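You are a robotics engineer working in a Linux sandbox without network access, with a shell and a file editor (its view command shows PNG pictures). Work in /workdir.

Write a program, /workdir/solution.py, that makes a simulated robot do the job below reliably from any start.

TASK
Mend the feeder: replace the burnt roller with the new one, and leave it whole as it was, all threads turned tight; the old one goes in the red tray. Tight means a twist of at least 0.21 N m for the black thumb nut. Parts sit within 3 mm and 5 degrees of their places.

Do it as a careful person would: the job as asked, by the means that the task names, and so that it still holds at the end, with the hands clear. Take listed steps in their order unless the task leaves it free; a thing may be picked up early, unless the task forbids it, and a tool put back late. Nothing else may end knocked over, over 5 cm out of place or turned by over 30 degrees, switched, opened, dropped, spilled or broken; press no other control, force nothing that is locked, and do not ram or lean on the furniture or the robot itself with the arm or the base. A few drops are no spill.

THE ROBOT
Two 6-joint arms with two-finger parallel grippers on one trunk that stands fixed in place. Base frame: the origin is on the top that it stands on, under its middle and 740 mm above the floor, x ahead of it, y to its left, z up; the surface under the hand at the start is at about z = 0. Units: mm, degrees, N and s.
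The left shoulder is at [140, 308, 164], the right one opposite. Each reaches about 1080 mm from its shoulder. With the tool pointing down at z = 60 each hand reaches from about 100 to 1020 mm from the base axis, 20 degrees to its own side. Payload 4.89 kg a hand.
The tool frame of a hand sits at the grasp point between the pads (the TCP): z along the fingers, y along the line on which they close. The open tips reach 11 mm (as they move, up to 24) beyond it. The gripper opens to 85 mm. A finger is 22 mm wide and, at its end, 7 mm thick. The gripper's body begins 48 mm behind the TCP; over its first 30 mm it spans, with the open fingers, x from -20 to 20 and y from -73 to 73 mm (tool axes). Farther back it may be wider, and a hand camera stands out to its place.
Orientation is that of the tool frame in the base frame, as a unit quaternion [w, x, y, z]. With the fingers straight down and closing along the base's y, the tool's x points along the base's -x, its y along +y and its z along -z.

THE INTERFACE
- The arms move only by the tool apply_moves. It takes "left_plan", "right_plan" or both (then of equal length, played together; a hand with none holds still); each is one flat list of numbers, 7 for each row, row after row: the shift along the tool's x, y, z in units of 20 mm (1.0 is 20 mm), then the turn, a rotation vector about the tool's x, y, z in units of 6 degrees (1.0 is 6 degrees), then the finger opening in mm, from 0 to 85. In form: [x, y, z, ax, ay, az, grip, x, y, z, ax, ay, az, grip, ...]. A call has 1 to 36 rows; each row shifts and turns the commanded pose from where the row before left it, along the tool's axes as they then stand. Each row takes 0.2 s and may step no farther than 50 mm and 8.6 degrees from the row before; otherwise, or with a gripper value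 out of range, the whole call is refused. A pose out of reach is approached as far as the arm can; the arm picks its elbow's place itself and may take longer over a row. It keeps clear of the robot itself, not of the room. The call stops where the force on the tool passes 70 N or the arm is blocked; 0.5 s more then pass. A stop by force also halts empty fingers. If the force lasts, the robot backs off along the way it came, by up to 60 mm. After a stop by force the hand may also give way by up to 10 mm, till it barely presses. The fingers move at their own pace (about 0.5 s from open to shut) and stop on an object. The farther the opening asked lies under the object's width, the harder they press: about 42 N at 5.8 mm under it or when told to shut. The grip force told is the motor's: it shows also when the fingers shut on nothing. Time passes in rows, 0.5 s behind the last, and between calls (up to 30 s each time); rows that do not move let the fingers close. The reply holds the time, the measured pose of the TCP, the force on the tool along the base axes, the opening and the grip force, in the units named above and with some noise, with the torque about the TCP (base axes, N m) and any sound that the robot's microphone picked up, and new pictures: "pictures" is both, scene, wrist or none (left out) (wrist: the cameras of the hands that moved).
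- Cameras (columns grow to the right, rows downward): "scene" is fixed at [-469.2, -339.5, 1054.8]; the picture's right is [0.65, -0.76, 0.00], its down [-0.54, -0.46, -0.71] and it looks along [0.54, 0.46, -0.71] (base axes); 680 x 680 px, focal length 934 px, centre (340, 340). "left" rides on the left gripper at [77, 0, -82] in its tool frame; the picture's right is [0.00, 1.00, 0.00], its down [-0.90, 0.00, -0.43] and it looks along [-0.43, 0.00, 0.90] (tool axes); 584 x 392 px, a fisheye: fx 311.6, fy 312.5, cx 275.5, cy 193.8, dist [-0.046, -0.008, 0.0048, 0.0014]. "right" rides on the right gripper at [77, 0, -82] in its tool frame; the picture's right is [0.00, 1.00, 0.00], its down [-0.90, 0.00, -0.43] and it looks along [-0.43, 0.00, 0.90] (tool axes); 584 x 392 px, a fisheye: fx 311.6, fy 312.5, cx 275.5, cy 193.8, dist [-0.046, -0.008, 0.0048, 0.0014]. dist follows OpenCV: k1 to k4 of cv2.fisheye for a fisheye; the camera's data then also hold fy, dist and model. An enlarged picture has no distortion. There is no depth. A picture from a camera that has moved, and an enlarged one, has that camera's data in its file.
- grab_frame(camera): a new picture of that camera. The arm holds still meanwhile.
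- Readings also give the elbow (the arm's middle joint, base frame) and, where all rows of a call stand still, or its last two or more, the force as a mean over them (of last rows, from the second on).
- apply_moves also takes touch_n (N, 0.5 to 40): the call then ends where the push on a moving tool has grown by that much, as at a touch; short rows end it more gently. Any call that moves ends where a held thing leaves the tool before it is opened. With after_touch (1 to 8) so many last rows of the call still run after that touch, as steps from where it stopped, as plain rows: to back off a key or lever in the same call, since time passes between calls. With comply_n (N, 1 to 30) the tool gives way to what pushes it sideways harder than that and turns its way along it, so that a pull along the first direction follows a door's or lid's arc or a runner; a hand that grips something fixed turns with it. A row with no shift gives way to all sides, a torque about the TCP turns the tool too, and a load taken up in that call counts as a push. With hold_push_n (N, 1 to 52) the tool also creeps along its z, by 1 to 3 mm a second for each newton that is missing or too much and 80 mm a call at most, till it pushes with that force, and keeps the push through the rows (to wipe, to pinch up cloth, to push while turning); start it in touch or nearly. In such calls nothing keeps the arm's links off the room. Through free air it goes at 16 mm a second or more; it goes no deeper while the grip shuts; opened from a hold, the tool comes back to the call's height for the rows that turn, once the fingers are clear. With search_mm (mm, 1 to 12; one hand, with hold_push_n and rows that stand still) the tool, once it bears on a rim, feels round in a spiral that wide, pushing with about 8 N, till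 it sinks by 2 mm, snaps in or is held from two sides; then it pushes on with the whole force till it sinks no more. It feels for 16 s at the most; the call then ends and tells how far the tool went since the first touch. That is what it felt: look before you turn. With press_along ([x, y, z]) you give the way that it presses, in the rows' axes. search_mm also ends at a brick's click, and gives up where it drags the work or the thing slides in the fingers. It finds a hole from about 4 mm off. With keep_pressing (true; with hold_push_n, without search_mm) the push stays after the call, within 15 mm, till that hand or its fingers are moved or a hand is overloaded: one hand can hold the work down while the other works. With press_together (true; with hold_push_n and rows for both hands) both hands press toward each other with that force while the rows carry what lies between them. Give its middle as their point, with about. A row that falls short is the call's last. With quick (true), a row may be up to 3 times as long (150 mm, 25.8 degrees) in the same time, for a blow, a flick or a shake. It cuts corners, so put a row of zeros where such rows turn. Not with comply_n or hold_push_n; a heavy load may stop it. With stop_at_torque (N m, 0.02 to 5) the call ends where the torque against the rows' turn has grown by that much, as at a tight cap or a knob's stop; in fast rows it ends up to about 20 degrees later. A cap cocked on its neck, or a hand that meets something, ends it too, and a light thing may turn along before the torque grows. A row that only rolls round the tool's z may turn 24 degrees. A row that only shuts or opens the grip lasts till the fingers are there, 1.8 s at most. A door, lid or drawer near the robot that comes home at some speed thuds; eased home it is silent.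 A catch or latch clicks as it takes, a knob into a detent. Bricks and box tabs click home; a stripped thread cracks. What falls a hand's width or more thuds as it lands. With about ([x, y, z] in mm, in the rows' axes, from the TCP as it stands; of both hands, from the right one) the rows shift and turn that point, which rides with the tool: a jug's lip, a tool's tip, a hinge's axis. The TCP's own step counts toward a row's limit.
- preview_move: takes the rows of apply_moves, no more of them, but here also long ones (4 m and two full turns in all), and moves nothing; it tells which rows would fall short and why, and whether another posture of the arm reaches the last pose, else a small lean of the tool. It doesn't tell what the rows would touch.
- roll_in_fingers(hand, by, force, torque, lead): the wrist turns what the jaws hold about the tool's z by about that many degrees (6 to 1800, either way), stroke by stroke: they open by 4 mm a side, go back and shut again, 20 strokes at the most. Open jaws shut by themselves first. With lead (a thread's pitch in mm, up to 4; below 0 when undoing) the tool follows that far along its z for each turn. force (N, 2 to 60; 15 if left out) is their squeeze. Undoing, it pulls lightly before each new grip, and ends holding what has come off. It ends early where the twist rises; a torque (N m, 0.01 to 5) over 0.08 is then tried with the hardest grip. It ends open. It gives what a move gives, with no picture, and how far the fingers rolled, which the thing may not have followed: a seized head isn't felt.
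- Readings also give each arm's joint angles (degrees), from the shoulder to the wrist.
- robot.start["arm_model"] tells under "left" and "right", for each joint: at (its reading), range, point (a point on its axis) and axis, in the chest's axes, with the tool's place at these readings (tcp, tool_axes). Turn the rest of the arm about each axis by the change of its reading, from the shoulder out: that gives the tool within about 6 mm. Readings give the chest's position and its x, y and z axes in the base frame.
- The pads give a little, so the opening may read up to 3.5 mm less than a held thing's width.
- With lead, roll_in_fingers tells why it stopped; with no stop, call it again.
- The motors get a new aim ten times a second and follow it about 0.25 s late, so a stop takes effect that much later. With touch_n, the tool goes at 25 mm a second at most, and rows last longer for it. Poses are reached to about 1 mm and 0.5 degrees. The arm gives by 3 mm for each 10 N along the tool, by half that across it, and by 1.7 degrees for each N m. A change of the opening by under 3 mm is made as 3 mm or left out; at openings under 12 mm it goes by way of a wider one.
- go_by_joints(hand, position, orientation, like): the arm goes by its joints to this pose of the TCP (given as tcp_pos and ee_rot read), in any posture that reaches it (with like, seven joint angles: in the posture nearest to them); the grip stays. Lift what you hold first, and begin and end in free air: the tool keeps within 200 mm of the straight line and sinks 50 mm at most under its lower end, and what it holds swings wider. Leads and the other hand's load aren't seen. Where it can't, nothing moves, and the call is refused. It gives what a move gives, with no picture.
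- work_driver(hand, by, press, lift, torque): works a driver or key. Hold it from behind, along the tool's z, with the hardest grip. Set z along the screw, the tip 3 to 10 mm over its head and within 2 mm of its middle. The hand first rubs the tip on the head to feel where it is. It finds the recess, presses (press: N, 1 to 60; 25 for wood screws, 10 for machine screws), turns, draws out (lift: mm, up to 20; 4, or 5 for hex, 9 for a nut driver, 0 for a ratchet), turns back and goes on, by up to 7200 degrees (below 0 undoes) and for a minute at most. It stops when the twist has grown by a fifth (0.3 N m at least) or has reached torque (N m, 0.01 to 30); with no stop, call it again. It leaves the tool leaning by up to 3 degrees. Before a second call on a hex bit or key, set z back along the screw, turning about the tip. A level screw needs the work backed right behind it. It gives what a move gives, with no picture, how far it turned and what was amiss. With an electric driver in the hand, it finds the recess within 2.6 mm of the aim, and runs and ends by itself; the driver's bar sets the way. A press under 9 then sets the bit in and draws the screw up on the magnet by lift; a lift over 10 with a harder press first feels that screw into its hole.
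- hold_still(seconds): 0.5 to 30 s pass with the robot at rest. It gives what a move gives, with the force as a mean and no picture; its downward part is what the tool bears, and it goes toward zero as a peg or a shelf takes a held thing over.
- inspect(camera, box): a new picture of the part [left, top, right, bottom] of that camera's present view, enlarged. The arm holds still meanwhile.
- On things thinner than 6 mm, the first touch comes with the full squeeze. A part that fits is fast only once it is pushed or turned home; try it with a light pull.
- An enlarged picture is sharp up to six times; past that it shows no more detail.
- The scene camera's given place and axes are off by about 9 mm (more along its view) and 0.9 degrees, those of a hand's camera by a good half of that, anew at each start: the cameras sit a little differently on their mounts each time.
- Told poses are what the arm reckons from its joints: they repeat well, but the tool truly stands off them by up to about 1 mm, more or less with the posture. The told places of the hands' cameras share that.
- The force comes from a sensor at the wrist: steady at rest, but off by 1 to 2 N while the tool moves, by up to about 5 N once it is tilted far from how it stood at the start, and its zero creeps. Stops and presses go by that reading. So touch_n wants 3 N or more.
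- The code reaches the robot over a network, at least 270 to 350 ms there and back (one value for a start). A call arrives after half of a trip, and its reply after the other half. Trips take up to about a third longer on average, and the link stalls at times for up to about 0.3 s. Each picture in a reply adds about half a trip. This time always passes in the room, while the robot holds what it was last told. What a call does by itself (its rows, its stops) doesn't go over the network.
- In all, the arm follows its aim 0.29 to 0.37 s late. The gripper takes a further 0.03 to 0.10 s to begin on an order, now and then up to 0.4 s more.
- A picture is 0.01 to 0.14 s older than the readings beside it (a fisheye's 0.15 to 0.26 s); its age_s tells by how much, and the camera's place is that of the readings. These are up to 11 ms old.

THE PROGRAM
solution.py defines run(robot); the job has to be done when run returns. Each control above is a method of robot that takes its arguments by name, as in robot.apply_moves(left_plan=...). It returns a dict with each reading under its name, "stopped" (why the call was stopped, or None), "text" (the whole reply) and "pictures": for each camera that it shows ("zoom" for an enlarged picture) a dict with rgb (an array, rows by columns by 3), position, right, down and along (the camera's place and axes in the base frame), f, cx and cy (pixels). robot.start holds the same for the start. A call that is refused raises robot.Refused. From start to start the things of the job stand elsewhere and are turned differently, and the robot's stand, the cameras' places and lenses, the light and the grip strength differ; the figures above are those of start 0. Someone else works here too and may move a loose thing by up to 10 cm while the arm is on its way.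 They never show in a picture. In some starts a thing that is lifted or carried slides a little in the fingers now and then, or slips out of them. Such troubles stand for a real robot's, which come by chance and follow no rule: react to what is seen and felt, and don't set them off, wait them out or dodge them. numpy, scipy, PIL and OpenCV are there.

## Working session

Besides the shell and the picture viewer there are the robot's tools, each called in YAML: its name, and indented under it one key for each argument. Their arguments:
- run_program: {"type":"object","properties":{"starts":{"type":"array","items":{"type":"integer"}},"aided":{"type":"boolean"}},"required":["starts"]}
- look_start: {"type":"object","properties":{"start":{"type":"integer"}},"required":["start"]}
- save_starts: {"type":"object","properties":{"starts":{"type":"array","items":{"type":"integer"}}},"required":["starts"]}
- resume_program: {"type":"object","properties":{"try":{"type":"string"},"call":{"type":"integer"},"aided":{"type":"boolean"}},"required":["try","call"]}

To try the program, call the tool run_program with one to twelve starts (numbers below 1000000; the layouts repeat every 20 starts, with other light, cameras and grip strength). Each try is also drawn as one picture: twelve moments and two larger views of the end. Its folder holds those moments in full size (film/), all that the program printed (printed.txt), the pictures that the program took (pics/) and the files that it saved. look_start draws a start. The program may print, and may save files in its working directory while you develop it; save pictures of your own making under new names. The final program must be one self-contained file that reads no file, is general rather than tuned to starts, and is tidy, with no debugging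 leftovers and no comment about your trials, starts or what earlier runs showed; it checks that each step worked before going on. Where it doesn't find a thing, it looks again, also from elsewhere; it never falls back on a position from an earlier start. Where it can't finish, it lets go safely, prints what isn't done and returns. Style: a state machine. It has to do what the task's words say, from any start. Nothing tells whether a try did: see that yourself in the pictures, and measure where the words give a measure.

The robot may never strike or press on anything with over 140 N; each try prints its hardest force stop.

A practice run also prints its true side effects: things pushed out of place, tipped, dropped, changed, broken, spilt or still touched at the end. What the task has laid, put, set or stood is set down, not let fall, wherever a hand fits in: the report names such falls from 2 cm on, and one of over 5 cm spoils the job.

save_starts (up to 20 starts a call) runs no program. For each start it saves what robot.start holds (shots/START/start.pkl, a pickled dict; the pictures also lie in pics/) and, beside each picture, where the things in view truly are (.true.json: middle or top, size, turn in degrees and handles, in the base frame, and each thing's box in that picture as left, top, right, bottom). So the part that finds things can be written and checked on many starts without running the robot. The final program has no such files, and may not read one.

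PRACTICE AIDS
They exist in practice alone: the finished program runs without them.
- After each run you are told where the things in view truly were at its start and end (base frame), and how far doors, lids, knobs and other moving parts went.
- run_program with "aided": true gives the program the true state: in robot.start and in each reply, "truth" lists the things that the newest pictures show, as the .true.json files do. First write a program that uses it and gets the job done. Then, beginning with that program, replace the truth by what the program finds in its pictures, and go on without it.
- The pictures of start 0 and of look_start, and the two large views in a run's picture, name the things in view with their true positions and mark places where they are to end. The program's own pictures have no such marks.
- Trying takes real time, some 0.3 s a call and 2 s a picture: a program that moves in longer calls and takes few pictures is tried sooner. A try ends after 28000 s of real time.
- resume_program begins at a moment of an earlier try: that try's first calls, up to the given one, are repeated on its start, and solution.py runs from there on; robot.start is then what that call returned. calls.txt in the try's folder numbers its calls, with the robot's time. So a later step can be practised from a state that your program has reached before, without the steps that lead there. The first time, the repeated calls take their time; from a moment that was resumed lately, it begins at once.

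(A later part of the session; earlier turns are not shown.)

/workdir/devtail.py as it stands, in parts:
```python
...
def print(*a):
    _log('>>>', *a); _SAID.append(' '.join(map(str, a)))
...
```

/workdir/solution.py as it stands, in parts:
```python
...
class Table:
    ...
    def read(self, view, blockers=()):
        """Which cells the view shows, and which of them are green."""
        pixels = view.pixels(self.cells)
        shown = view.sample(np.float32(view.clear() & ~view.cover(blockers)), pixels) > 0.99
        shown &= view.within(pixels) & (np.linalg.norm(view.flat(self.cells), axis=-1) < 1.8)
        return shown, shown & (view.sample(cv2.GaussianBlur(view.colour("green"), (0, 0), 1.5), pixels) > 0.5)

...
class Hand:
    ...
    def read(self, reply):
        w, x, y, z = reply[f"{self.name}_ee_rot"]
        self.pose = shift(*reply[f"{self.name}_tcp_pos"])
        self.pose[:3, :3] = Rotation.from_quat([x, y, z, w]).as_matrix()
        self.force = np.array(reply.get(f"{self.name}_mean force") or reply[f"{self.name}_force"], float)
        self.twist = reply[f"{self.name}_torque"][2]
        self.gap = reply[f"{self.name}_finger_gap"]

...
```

View /workdir/v/end40_0.png

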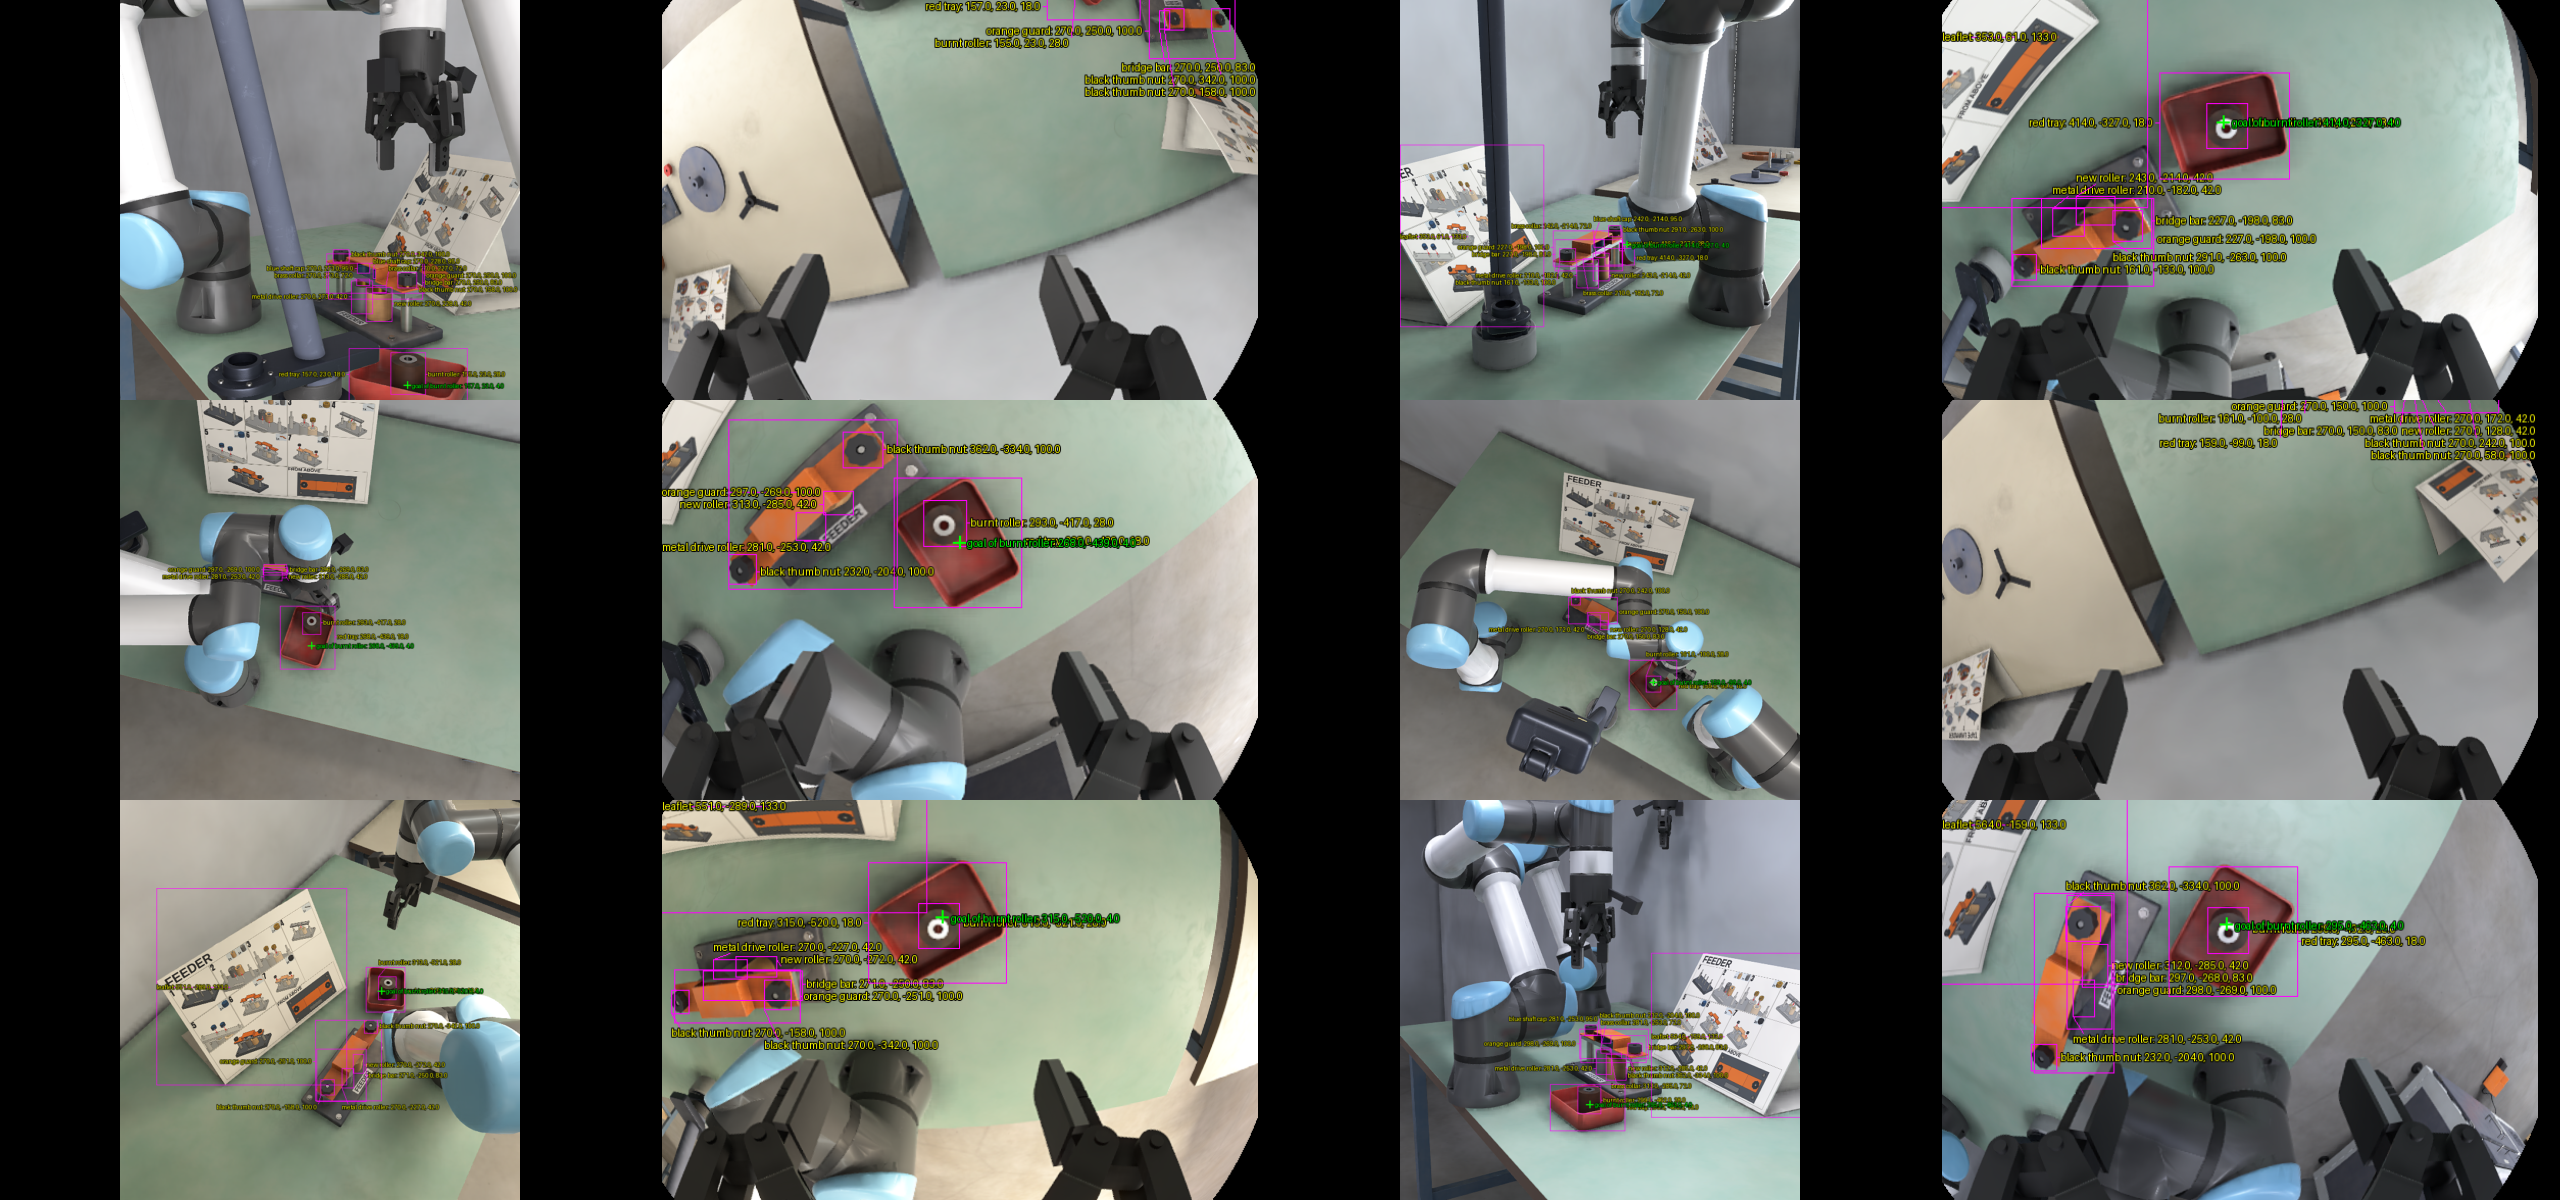

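View /workdir/v/end40_1.png

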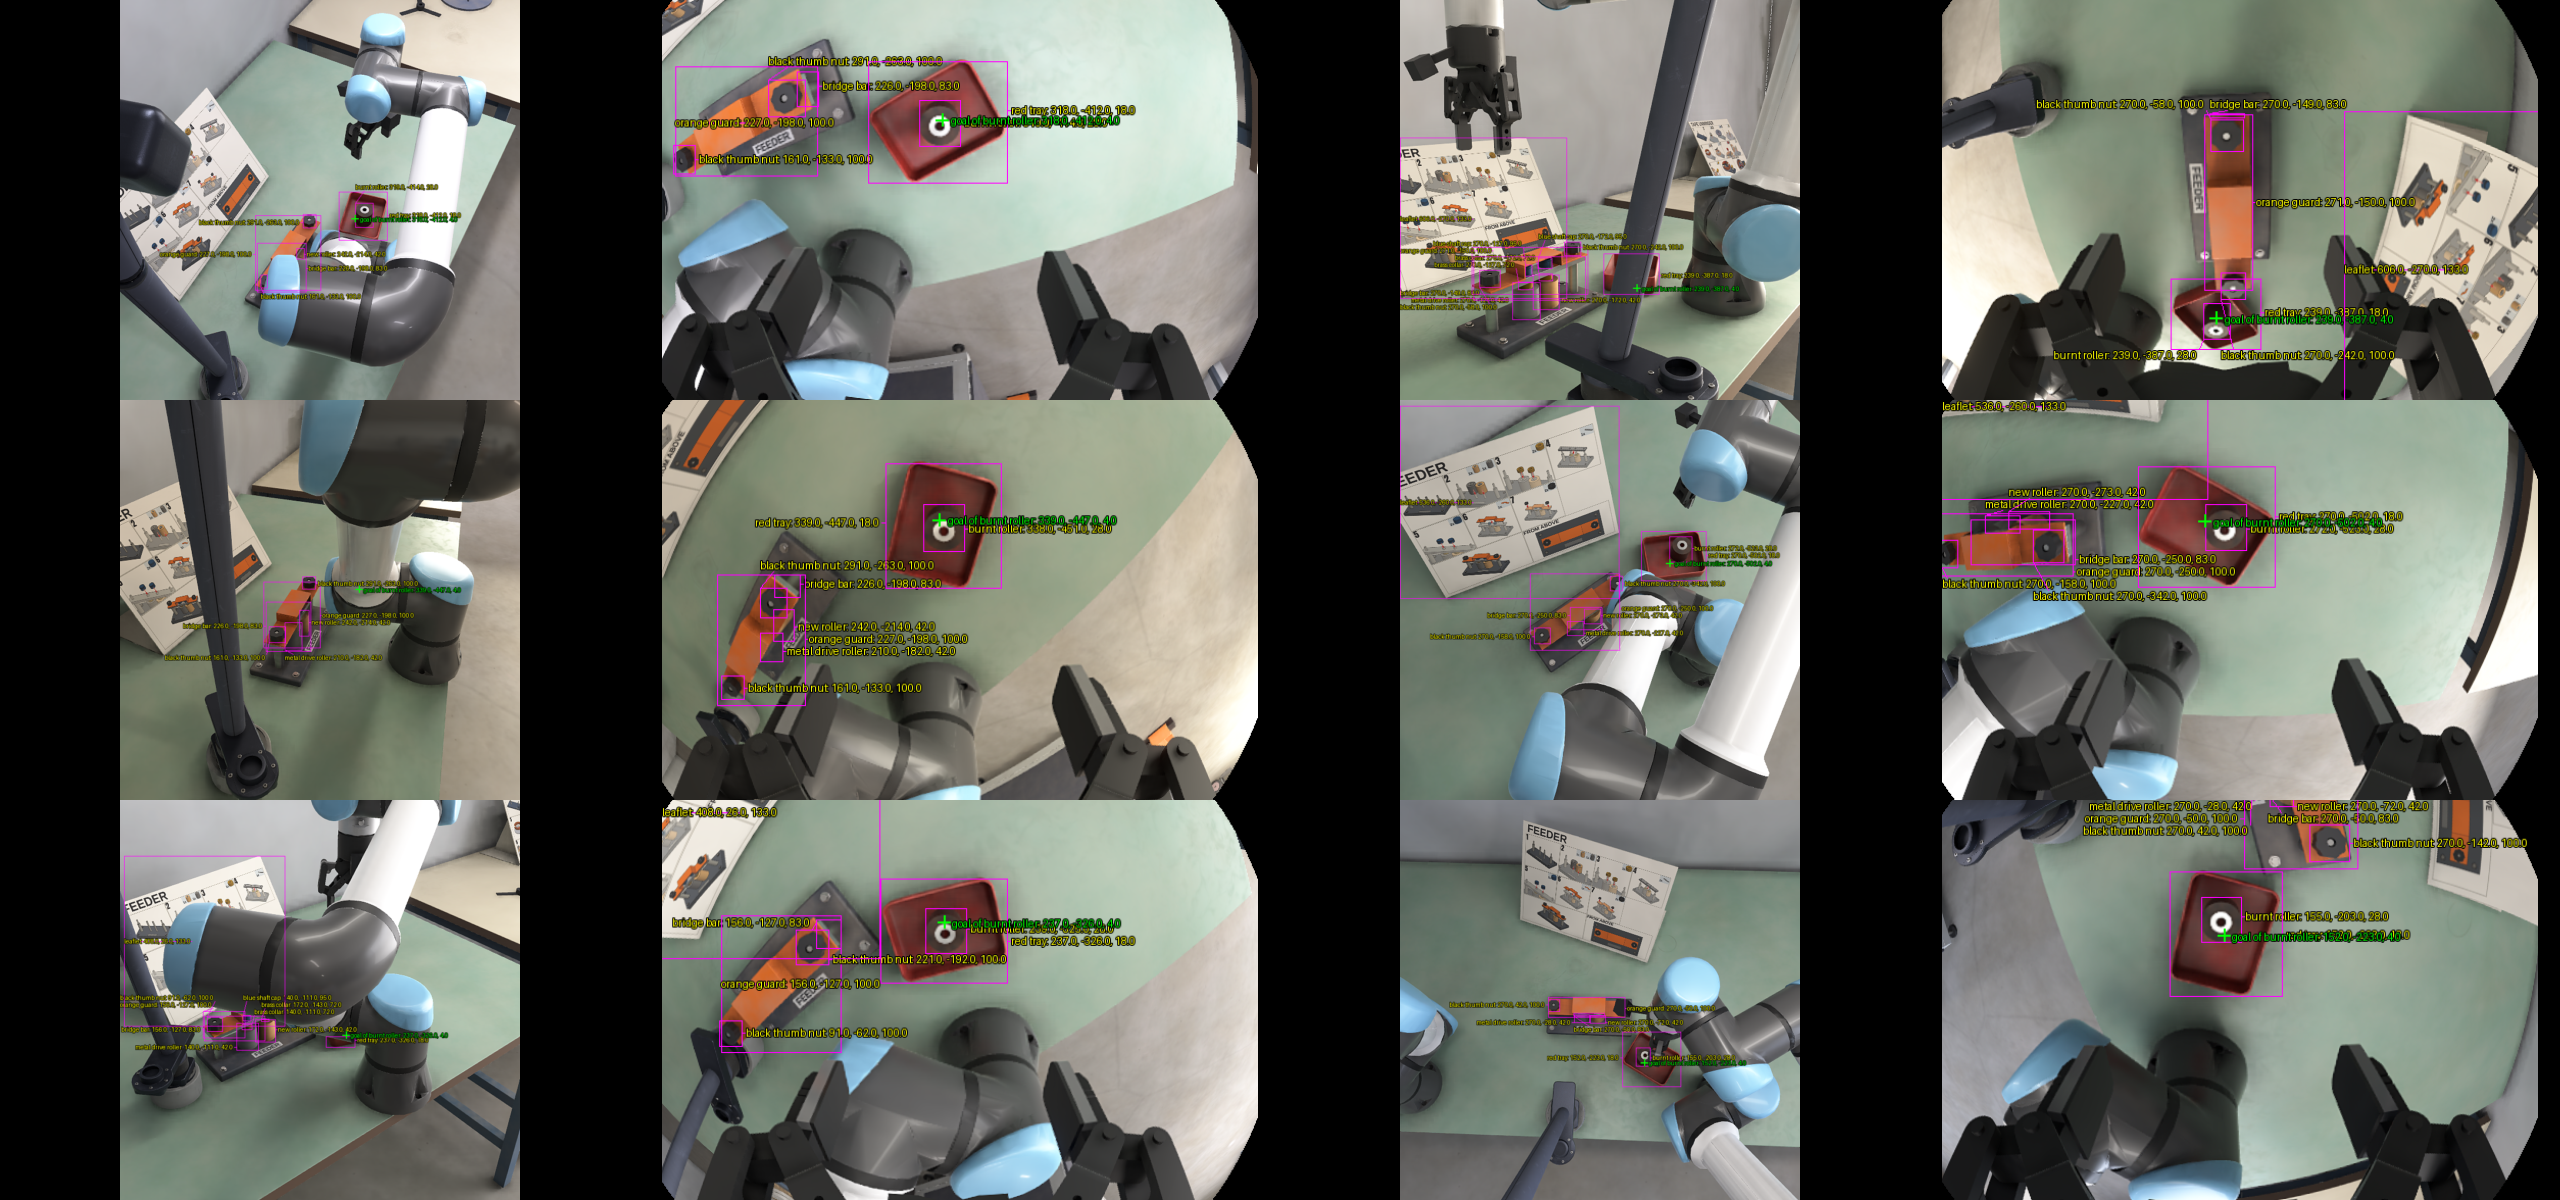

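run_program:
  starts: [1204,1206,1207,1210,1213,1214,1215,1216]

```text
start 1204: the program ran to its end; ended at 1056 s after 426 calls; force stops 0; side effects: none; picture: runs/041_start1204/film.png
truly, at the start (base frame, mm): metal drive roller middle [270.0, -127.0, 42.0], turned -90.0 degrees; new roller middle [392.0, -204.0, 24.0], turned -19.0 degrees; brass collar middle [270.0, -127.0, 72.0], turned -90.0 degrees; brass collar middle [270.0, -172.0, 72.0], turned -90.0 degrees; bridge bar middle [270.0, -150.0, 83.0], turned -90.0 degrees; orange guard middle [270.0, -150.0, 100.0], turned -90.0 degrees; blue shaft cap middle [270.0, -127.0, 95.0], turned -90.0 degrees; blue shaft cap middle [270.0, -172.0, 95.0], turned -90.0 degrees; black thumb nut middle [270.0, -58.0, 100.0], turned -90.0 degrees; black thumb nut middle [270.0, -242.0, 100.0], turned -90.0 degrees; burnt roller middle [270.0, -172.0, 42.0], turned -90.0 degrees; scrap top [241.0, -371.0, 4.0], turned -72.0 degrees; leaflet middle [577.0, -274.0, 133.0], turned -81.0 degrees; red tray middle [241.0, -371.0, 18.0], turned -72.0 degrees
truly, at the end (base frame, mm): metal drive roller middle [270.0, -127.0, 42.0], turned -90.0 degrees; new roller middle [270.0, -172.0, 42.0], turned -164.0 degrees; brass collar middle [270.0, -127.0, 72.0], turned -90.0 degrees; brass collar middle [270.0, -173.0, 72.0], turned -90.0 degrees; bridge bar middle [270.0, -150.0, 83.0], turned -90.0 degrees; orange guard middle [271.0, -150.0, 100.0], turned -90.0 degrees; blue shaft cap middle [270.0, -127.0, 95.0], turned -89.0 degrees; blue shaft cap middle [270.0, -172.0, 95.0], turned 24.0 degrees; black thumb nut middle [270.0, -58.0, 100.0], turned 104.0 degrees; black thumb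 nut middle [270.0, -242.0, 100.0], turned -110.0 degrees; burnt roller middle [243.0, -372.0, 28.0], turned 47.0 degrees; scrap top [241.0, -371.0, 4.0], turned -72.0 degrees; red tray middle [241.0, -371.0, 18.0], turned -72.0 degrees; leaflet middle [577.0, -274.0, 133.0], turned -81.0 degrees
The thumb nut is on the table.
The thumb nut is on the table.
The guard is on the table.
The cap is on the table.
The cap is on the table.
The bridge bar is on the table.
The collar is on the table.
The burnt roller needs another grip to go into the tray.
The burnt roller is in the red tray.
The new roller is on the feeder.
The collar is on the feeder.
The bridge bar is on the feeder.
Setback in PICK: the cap is no longer between the fingers.
Setback in PICK: the cap is not where it was seen.
Found the cap on the table.
The cap is on the feeder.
The cap is on the feeder.
The guard is on the feeder.
Tightened a thumb nut to 0.50 N m.
The thumb nut is on the feeder.
Tightened a thumb nut to 0.37 N m.
The thumb nut is on the feeder.
The feeder is mended.

start 1206: the program ran to its end; ended at 1001 s after 392 calls; force stops 0; side effects: none; picture: runs/041_start1206/film.png
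truly, at the start (base frame, mm): metal drive roller middle [210.0, -182.0, 42.0], turned -45.0 degrees; new roller middle [15.0, -187.0, 24.0], turned 1.0 degrees; bridge bar middle [226.0, -198.0, 83.0], turned -45.0 degrees; orange guard middle [226.0, -198.0, 100.0], turned -45.0 degrees; black thumb nut middle [161.0, -133.0, 100.0], turned -45.0 degrees; black thumb nut middle [291.0, -263.0, 100.0], turned -45.0 degrees; burnt roller middle [242.0, -214.0, 42.0], turned -45.0 degrees; scrap top [312.0, -426.0, 4.0], turned -45.0 degrees; leaflet middle [350.0, 87.0, 133.0], turned -33.0 degrees; red tray middle [312.0, -426.0, 18.0], turned -45.0 degrees
truly, at the end (base frame, mm): metal drive roller middle [210.0, -182.0, 42.0], turned -45.0 degrees; new roller middle [242.0, -214.0, 42.0], turned -50.0 degrees; bridge bar middle [226.0, -198.0, 83.0], turned -45.0 degrees; orange guard middle [226.0, -198.0, 100.0], turned -45.0 degrees; black thumb nut middle [161.0, -133.0, 100.0], turned -115.0 degrees; black thumb nut middle [291.0, -263.0, 100.0], turned -20.0 degrees; burnt roller middle [312.0, -427.0, 28.0], turned -106.0 degrees; scrap top [312.0, -426.0, 4.0], turned -45.0 degrees; red tray middle [312.0, -426.0, 18.0], turned -45.0 degrees
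The thumb nut is on the table.
The thumb nut is on the table.
The guard is on the table.
The cap is on the table.
The cap is on the table.
The bridge bar is on the table.
Setback in PARK: the collar slipped out of the fingers.
Found the collar on the table.
The collar is on the table.
The burnt roller is in the red tray.
The new roller is on the feeder.
The collar is on the feeder.
The bridge bar is on the feeder.
The cap is on the feeder.
The cap is on the feeder.
The guard is on the feeder.
Tightened a thumb nut to 0.36 N m.
The thumb nut is on the feeder.
Tightened a thumb nut to 0.32 N m.
The thumb nut is on the feeder.
The feeder is mended.

start 1207: the program ran to its end; ended at 980 s after 388 calls; force stops 0; side effects: none; picture: runs/041_start1207/film.png
truly, at the start (base frame, mm): metal drive roller middle [281.0, -253.0, 42.0], turned -45.0 degrees; new roller middle [166.0, -112.0, 24.0], turned -101.0 degrees; brass collar middle [281.0, -253.0, 72.0], turned -45.0 degrees; brass collar middle [313.0, -285.0, 72.0], turned -45.0 degrees; bridge bar middle [297.0, -269.0, 83.0], turned -45.0 degrees; orange guard middle [297.0, -269.0, 100.0], turned -45.0 degrees; blue shaft cap middle [281.0, -253.0, 95.0], turned -45.0 degrees; blue shaft cap middle [313.0, -285.0, 95.0], turned -45.0 degrees; black thumb nut middle [232.0, -204.0, 100.0], turned -45.0 degrees; black thumb nut middle [362.0, -334.0, 100.0], turned -45.0 degrees; burnt roller middle [313.0, -285.0, 42.0], turned -45.0 degrees; scrap top [539.0, -389.0, 4.0], turned -75.0 degrees; leaflet middle [451.0, -8.0, 133.0], turned -56.0 degrees; red tray middle [539.0, -389.0, 18.0], turned -75.0 degrees
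truly, at the end (base frame, mm): metal drive roller middle [281.0, -253.0, 42.0], turned -45.0 degrees; new roller middle [313.0, -285.0, 42.0], turned 156.0 degrees; brass collar middle [281.0, -253.0, 72.0], turned -45.0 degrees; brass collar middle [313.0, -285.0, 72.0], turned -37.0 degrees; bridge bar middle [297.0, -269.0, 83.0], turned -45.0 degrees; orange guard middle [296.0, -268.0, 100.0], turned -45.0 degrees; blue shaft cap middle [281.0, -253.0, 95.0], turned -56.0 degrees; blue shaft cap middle [313.0, -285.0, 95.0], turned -45.0 degrees; black thumb nut middle [232.0, -204.0, 100.0], turned 172.0 degrees; black thumb nut middle [362.0, -334.0, 100.0], turned -168.0 degrees; burnt roller middle [540.0, -391.0, 28.0], turned -1.0 degrees; scrap top [539.0, -389.0, 4.0], turned -75.0 degrees; red tray middle [539.0, -389.0, 18.0], turned -75.0 degrees; leaflet middle [451.0, -8.0, 133.0], turned -56.0 degrees
The thumb nut is on the table.
The thumb nut is on the table.
The guard is on the table.
The cap is on the table.
The cap is on the table.
The bridge bar is on the table.
The collar is on the table.
The burnt roller is in the red tray.
The new roller is on the feeder.
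The collar is on the feeder.
The bridge bar is on the feeder.
The cap is on the feeder.
The cap is on the feeder.
The guard is on the feeder.
Tightened a thumb nut to 0.38 N m.
The thumb nut is on the feeder.
Tightened a thumb nut to 0.50 N m.
The thumb nut is on the feeder.
The feeder is mended.

start 1210: the program ran to its end; ended at 947 s after 383 calls; force stops 0; side effects: none; picture: runs/041_start1210/film.png
truly, at the start (base frame, mm): metal drive roller middle [270.0, -27.0, 42.0], turned -90.0 degrees; new roller middle [145.0, -45.0, 24.0], turned 137.0 degrees; bridge bar middle [270.0, -50.0, 83.0], turned -90.0 degrees; orange guard middle [270.0, -50.0, 100.0], turned -90.0 degrees; black thumb nut middle [270.0, 42.0, 100.0], turned -90.0 degrees; black thumb nut middle [270.0, -142.0, 100.0], turned -90.0 degrees; burnt roller middle [270.0, -72.0, 42.0], turned -90.0 degrees; scrap top [246.0, -280.0, 4.0], turned -116.0 degrees; leaflet middle [603.0, -142.0, 133.0], turned -93.0 degrees
truly, at the end (base frame, mm): metal drive roller middle [270.0, -27.0, 42.0], turned -90.0 degrees; new roller middle [270.0, -72.0, 42.0], turned 102.0 degrees; bridge bar middle [270.0, -50.0, 83.0], turned -90.0 degrees; orange guard middle [271.0, -50.0, 100.0], turned -90.0 degrees; black thumb nut middle [270.0, 42.0, 100.0], turned 161.0 degrees; black thumb nut middle [270.0, -142.0, 100.0], turned 10.0 degrees; burnt roller middle [247.0, -280.0, 28.0], turned -131.0 degrees; scrap top [246.0, -280.0, 4.0], turned -116.0 degrees; red tray middle [246.0, -280.0, 18.0], turned -116.0 degrees; leaflet middle [603.0, -142.0, 133.0], turned -93.0 degrees
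The thumb nut is on the table.
The thumb nut is on the table.
The guard is on the table.
The cap is on the table.
The cap is on the table.
The bridge bar is on the table.
The collar is on the table.
The burnt roller is in the red tray.
The new roller is on the feeder.
The collar is on the feeder.
The bridge bar is on the feeder.
The cap is on the feeder.
The cap is on the feeder.
The guard is on the feeder.
Tightened a thumb nut to 0.31 N m.
The thumb nut is on the feeder.
Tightened a thumb nut to 0.35 N m.
The thumb nut is on the feeder.
The feeder is mended.

start 1213: the program ran to its end; ended at 984 s after 394 calls; force stops 0; side effects: none; picture: runs/041_start1213/film.png
truly, at the start (base frame, mm): metal drive roller middle [270.0, 72.0, 42.0], turned -90.0 degrees; new roller middle [141.0, 56.0, 24.0], turned 6.0 degrees; bridge bar middle [270.0, 50.0, 83.0], turned -90.0 degrees; orange guard middle [270.0, 50.0, 100.0], turned -90.0 degrees; black thumb nut middle [270.0, 142.0, 100.0], turned -90.0 degrees; black thumb nut middle [270.0, -42.0, 100.0], turned -90.0 degrees; burnt roller middle [270.0, 28.0, 42.0], turned -90.0 degrees; scrap top [296.0, -214.0, 4.0], turned -83.0 degrees; leaflet middle [603.0, -22.0, 133.0], turned -106.0 degrees; red tray middle [296.0, -214.0, 18.0], turned -83.0 degrees
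truly, at the end (base frame, mm): metal drive roller middle [270.0, 72.0, 42.0], turned -90.0 degrees; new roller middle [270.0, 28.0, 42.0], turned 60.0 degrees; brass collar middle [270.0, 27.0, 72.0], turned -91.0 degrees; bridge bar middle [270.0, 50.0, 83.0], turned -90.0 degrees; orange guard middle [269.0, 50.0, 100.0], turned -90.0 degrees; blue shaft cap middle [270.0, 73.0, 95.0], turned -69.0 degrees; black thumb nut middle [270.0, 142.0, 100.0], turned 171.0 degrees; black thumb nut middle [270.0, -42.0, 100.0], turned -73.0 degrees; burnt roller middle [295.0, -215.0, 28.0], turned -159.0 degrees; scrap top [296.0, -214.0, 4.0], turned -83.0 degrees; red tray middle [296.0, -214.0, 18.0], turned -83.0 degrees; leaflet middle [603.0, -22.0, 133.0], turned -106.0 degrees
Setback in PARK: the thumb nut slipped out of the fingers.
Found the thumb nut on the table.
The thumb nut is on the table.
The thumb nut is on the table.
The guard is on the table.
The cap is on the table.
The cap is on the table.
The bridge bar is on the table.
The collar is on the table.
The burnt roller is in the red tray.
The new roller is on the feeder.
The collar is on the feeder.
The bridge bar is on the feeder.
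The cap is on the feeder.
The cap is on the feeder.
The guard is on the feeder.
Tightened a thumb nut to 0.30 N m.
The thumb nut is on the feeder.
Tightened a thumb nut to 0.33 N m.
The thumb nut is on the feeder.
The feeder is mended.

start 1214: the program ran to its end; ended at 1068 s after 412 calls; force stops 0; side effects: none; picture: runs/041_start1214/film.png
truly, at the start (base frame, mm): metal drive roller middle [281.0, -253.0, 42.0], turned -45.0 degrees; new roller middle [138.0, -107.0, 24.0], turned -129.0 degrees; bridge bar middle [297.0, -269.0, 83.0], turned -45.0 degrees; orange guard middle [297.0, -269.0, 100.0], turned -45.0 degrees; black thumb nut middle [232.0, -204.0, 100.0], turned -45.0 degrees; black thumb nut middle [362.0, -334.0, 100.0], turned -45.0 degrees; burnt roller middle [313.0, -285.0, 42.0], turned -45.0 degrees; scrap top [419.0, -462.0, 4.0], turned -38.0 degrees; leaflet middle [496.0, -79.0, 133.0], turned -31.0 degrees; red tray middle [419.0, -462.0, 18.0], turned -38.0 degrees
truly, at the end (base frame, mm): metal drive roller middle [281.0, -253.0, 42.0], turned -45.0 degrees; new roller middle [313.0, -285.0, 42.0], turned -168.0 degrees; bridge bar middle [297.0, -268.0, 83.0], turned -45.0 degrees; orange guard middle [297.0, -269.0, 100.0], turned -45.0 degrees; black thumb nut middle [232.0, -204.0, 100.0], turned 47.0 degrees; black thumb nut middle [362.0, -334.0, 100.0], turned -81.0 degrees; burnt roller middle [416.0, -466.0, 28.0], turned -96.0 degrees; scrap top [419.0, -462.0, 4.0], turned -38.0 degrees; red tray middle [419.0, -462.0, 18.0], turned -38.0 degrees; leaflet middle [496.0, -79.0, 133.0], turned -31.0 degrees
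The thumb nut is on the table.
The thumb nut is on the table.
The guard is on the table.
The cap is on the table.
The cap is on the table.
The bridge bar is on the table.
The collar is on the table.
The burnt roller is in the red tray.
Setback in PICK: the new roller is no longer between the fingers.
Setback in PICK: the new roller is not where it was seen.
Found the new roller on the table.
The new roller is on the feeder.
The collar is on the feeder.
The bridge bar is on the feeder.
The cap is on the feeder.
The cap is on the feeder.
The guard is on the feeder.
Tightened a thumb nut to 0.36 N m.
The thumb nut is on the feeder.
Tightened a thumb nut to 0.34 N m.
The thumb nut is on the feeder.
The feeder is mended.

start 1215: the program ran to its end; ended at 1149 s after 480 calls; force stops 0; side effects: none; picture: runs/041_start1215/film.png
truly, at the start (base frame, mm): metal drive roller middle [270.0, 72.0, 42.0], turned -90.0 degrees; new roller middle [255.0, 275.0, 24.0], turned -41.0 degrees; brass collar middle [270.0, 72.0, 72.0], turned -90.0 degrees; bridge bar middle [270.0, 50.0, 83.0], turned -90.0 degrees; orange guard middle [270.0, 50.0, 100.0], turned -90.0 degrees; blue shaft cap middle [270.0, 73.0, 95.0], turned -90.0 degrees; blue shaft cap middle [270.0, 28.0, 95.0], turned -90.0 degrees; black thumb nut middle [270.0, 142.0, 100.0], turned -90.0 degrees; black thumb nut middle [270.0, -42.0, 100.0], turned -90.0 degrees; burnt roller middle [270.0, 28.0, 42.0], turned -90.0 degrees; scrap top [136.0, -91.0, 4.0], turned -58.0 degrees; leaflet middle [666.0, 161.0, 133.0], turned -91.0 degrees
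truly, at the end (base frame, mm): metal drive roller middle [270.0, 72.0, 42.0], turned -90.0 degrees; new roller middle [270.0, 28.0, 42.0], turned 14.0 degrees; brass collar middle [270.0, 72.0, 72.0], turned -90.0 degrees; brass collar middle [270.0, 27.0, 72.0], turned 21.0 degrees; bridge bar middle [270.0, 50.0, 83.0], turned -90.0 degrees; orange guard middle [271.0, 49.0, 100.0], turned -90.0 degrees; blue shaft cap middle [270.0, 27.0, 95.0], turned -89.0 degrees; black thumb nut middle [270.0, 142.0, 100.0], turned 171.0 degrees; black thumb nut middle [270.0, -42.0, 100.0], turned -85.0 degrees; burnt roller middle [137.0, -93.0, 28.0], turned -118.0 degrees; scrap top [136.0, -91.0, 4.0], turned -58.0 degrees; red tray middle [136.0, -91.0, 18.0], turned -58.0 degrees
The thumb nut is on the table.
The thumb nut is on the table.
The guard is on the table.
The cap is on the table.
The cap is on the table.
The bridge bar is on the table.
The collar is on the table.
Setback in PICK: the burnt roller slipped out of the fingers.
Found the burnt roller on the feeder.
The burnt roller is in the red tray.
Setback in PICK: the fingers met something on the way down.
Setback in PICK: the new roller is not where it was seen.
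Found the new roller on the table.
Setback in PICK: the new roller slipped out of the fingers.
Found the new roller lying awkwardly.
Setback in PICK: the new roller slipped out of the fingers.
Found the new roller on the table.
The new roller is on the feeder.
The collar is on the feeder.
The bridge bar is on the feeder.
The cap is on the feeder.
The cap is on the feeder.
The guard is on the feeder.
Tightened a thumb nut to 0.37 N m.
The thumb nut is on the feeder.
Tightened a thumb nut to 0.36 N m.
The thumb nut is on the feeder.
The feeder is mended.

start 1216: the program ran to its end; ended at 941 s after 383 calls; force stops 0; side effects: none; picture: runs/041_start1216/film.png
truly, at the start (base frame, mm): metal drive roller middle [270.0, 72.0, 42.0], turned -90.0 degrees; new roller middle [377.0, 285.0, 24.0], turned 127.0 degrees; brass collar middle [270.0, 72.0, 72.0], turned -90.0 degrees; brass collar middle [270.0, 28.0, 72.0], turned -90.0 degrees; bridge bar middle [270.0, 50.0, 83.0], turned -90.0 degrees; orange guard middle [270.0, 50.0, 100.0], turned -90.0 degrees; blue shaft cap middle [270.0, 28.0, 95.0], turned -90.0 degrees; black thumb nut middle [270.0, 142.0, 100.0], turned -90.0 degrees; black thumb nut middle [270.0, -42.0, 100.0], turned -90.0 degrees; burnt roller middle [270.0, 28.0, 42.0], turned -90.0 degrees; scrap top [127.0, -83.0, 4.0], turned -109.0 degrees; leaflet middle [654.0, 145.0, 133.0], turned -85.0 degrees
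truly, at the end (base frame, mm): metal drive roller middle [270.0, 72.0, 42.0], turned -90.0 degrees; new roller middle [270.0, 27.0, 42.0], turned 139.0 degrees; brass collar middle [270.0, 72.0, 72.0], turned -90.0 degrees; brass collar middle [270.0, 28.0, 72.0], turned -107.0 degrees; bridge bar middle [270.0, 50.0, 83.0], turned -90.0 degrees; orange guard middle [269.0, 50.0, 100.0], turned -90.0 degrees; blue shaft cap middle [270.0, 72.0, 95.0], turned -90.0 degrees; black thumb nut middle [270.0, 142.0, 100.0], turned 168.0 degrees; black thumb nut middle [270.0, -42.0, 100.0], turned -78.0 degrees; burnt roller middle [129.0, -85.0, 28.0], turned -168.0 degrees; scrap top [127.0, -83.0, 4.0], turned -109.0 degrees; red tray middle [127.0, -83.0, 18.0], turned -109.0 degrees
The thumb nut is on the table.
The thumb nut is on the table.
The guard is on the table.
The cap is on the table.
The cap is on the table.
The bridge bar is on the table.
The collar is on the table.
The burnt roller is in the red tray.
The new roller is on the feeder.
The collar is on the feeder.
The bridge bar is on the feeder.
The cap is on the feeder.
The cap is on the feeder.
The guard is on the feeder.
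Tightened a thumb nut to 0.41 N m.
The thumb nut is on the feeder.
Tightened a thumb nut to 0.40 N m.
The thumb nut is on the feeder.
The feeder is mended.
```

```bash
cd /workdir && cmp solution.py runs/041_start1216/solution.py && cmp solution.py runs/040_start1201/solution.py && echo same && python3 - <<'E'
from PIL import Image
import glob,re
fs=sorted(glob.glob('runs/041_start*/film.png'))
ims=[]
for f in fs:
    im=Image.open(f).convert('RGB'); w,h=im.size
    ims.append(im.crop((0,h-400,w,h)))
w,h=ims[0].size
M=Image.new('RGB',(w*2,h*4))
for i,im in enumerate(ims): M.paste(im,((i%2)*w,(i//2)*h))
M.save('v/end41.png')
tw=[]
for f in sorted(glob.glob('runs/04[01]_start*/printed.txt')):
    t=open(f).read()
    tw+=[float(x) for x in re.findall(r'to (0\.\d+) N m',t)]
    c=[t.count(k) for k in ('slipped out','no longer between','met something','has slid','awkwardly')]
    if any(c): print(f.split('/')[1],c)
print(len(tw),min(tw),max(tw))
E
grep -n "no longer between\|slipped out\|met something" solution.py
```

```text
same
040_start1200 [0, 0, 0, 1, 0]
040_start1202 [1, 1, 0, 0, 0]
040_start1203 [0, 1, 0, 0, 0]
040_start1211 [2, 1, 0, 0, 2]
041_start1204 [0, 1, 0, 0, 0]
041_start1206 [1, 0, 0, 0, 0]
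041_start1213 [1, 0, 0, 0, 0]
041_start1214 [0, 1, 0, 0, 0]
041_start1215 [3, 0, 1, 0, 1]
40 0.3 0.5
809:        self.barred = []                     # poses at which the arm has met something unseen
872:                raise Setback(f"the {self.load.kind.name} slipped out of the fingers")
1274:            raise Setback(f"the {part.kind.name} is no longer between the fingers")
1751:            raise Setback("the fingers met something on the way down")
1894:            raise Setback("the thumb nut is no longer between the fingers")
```

View /workdir/v/end41.png

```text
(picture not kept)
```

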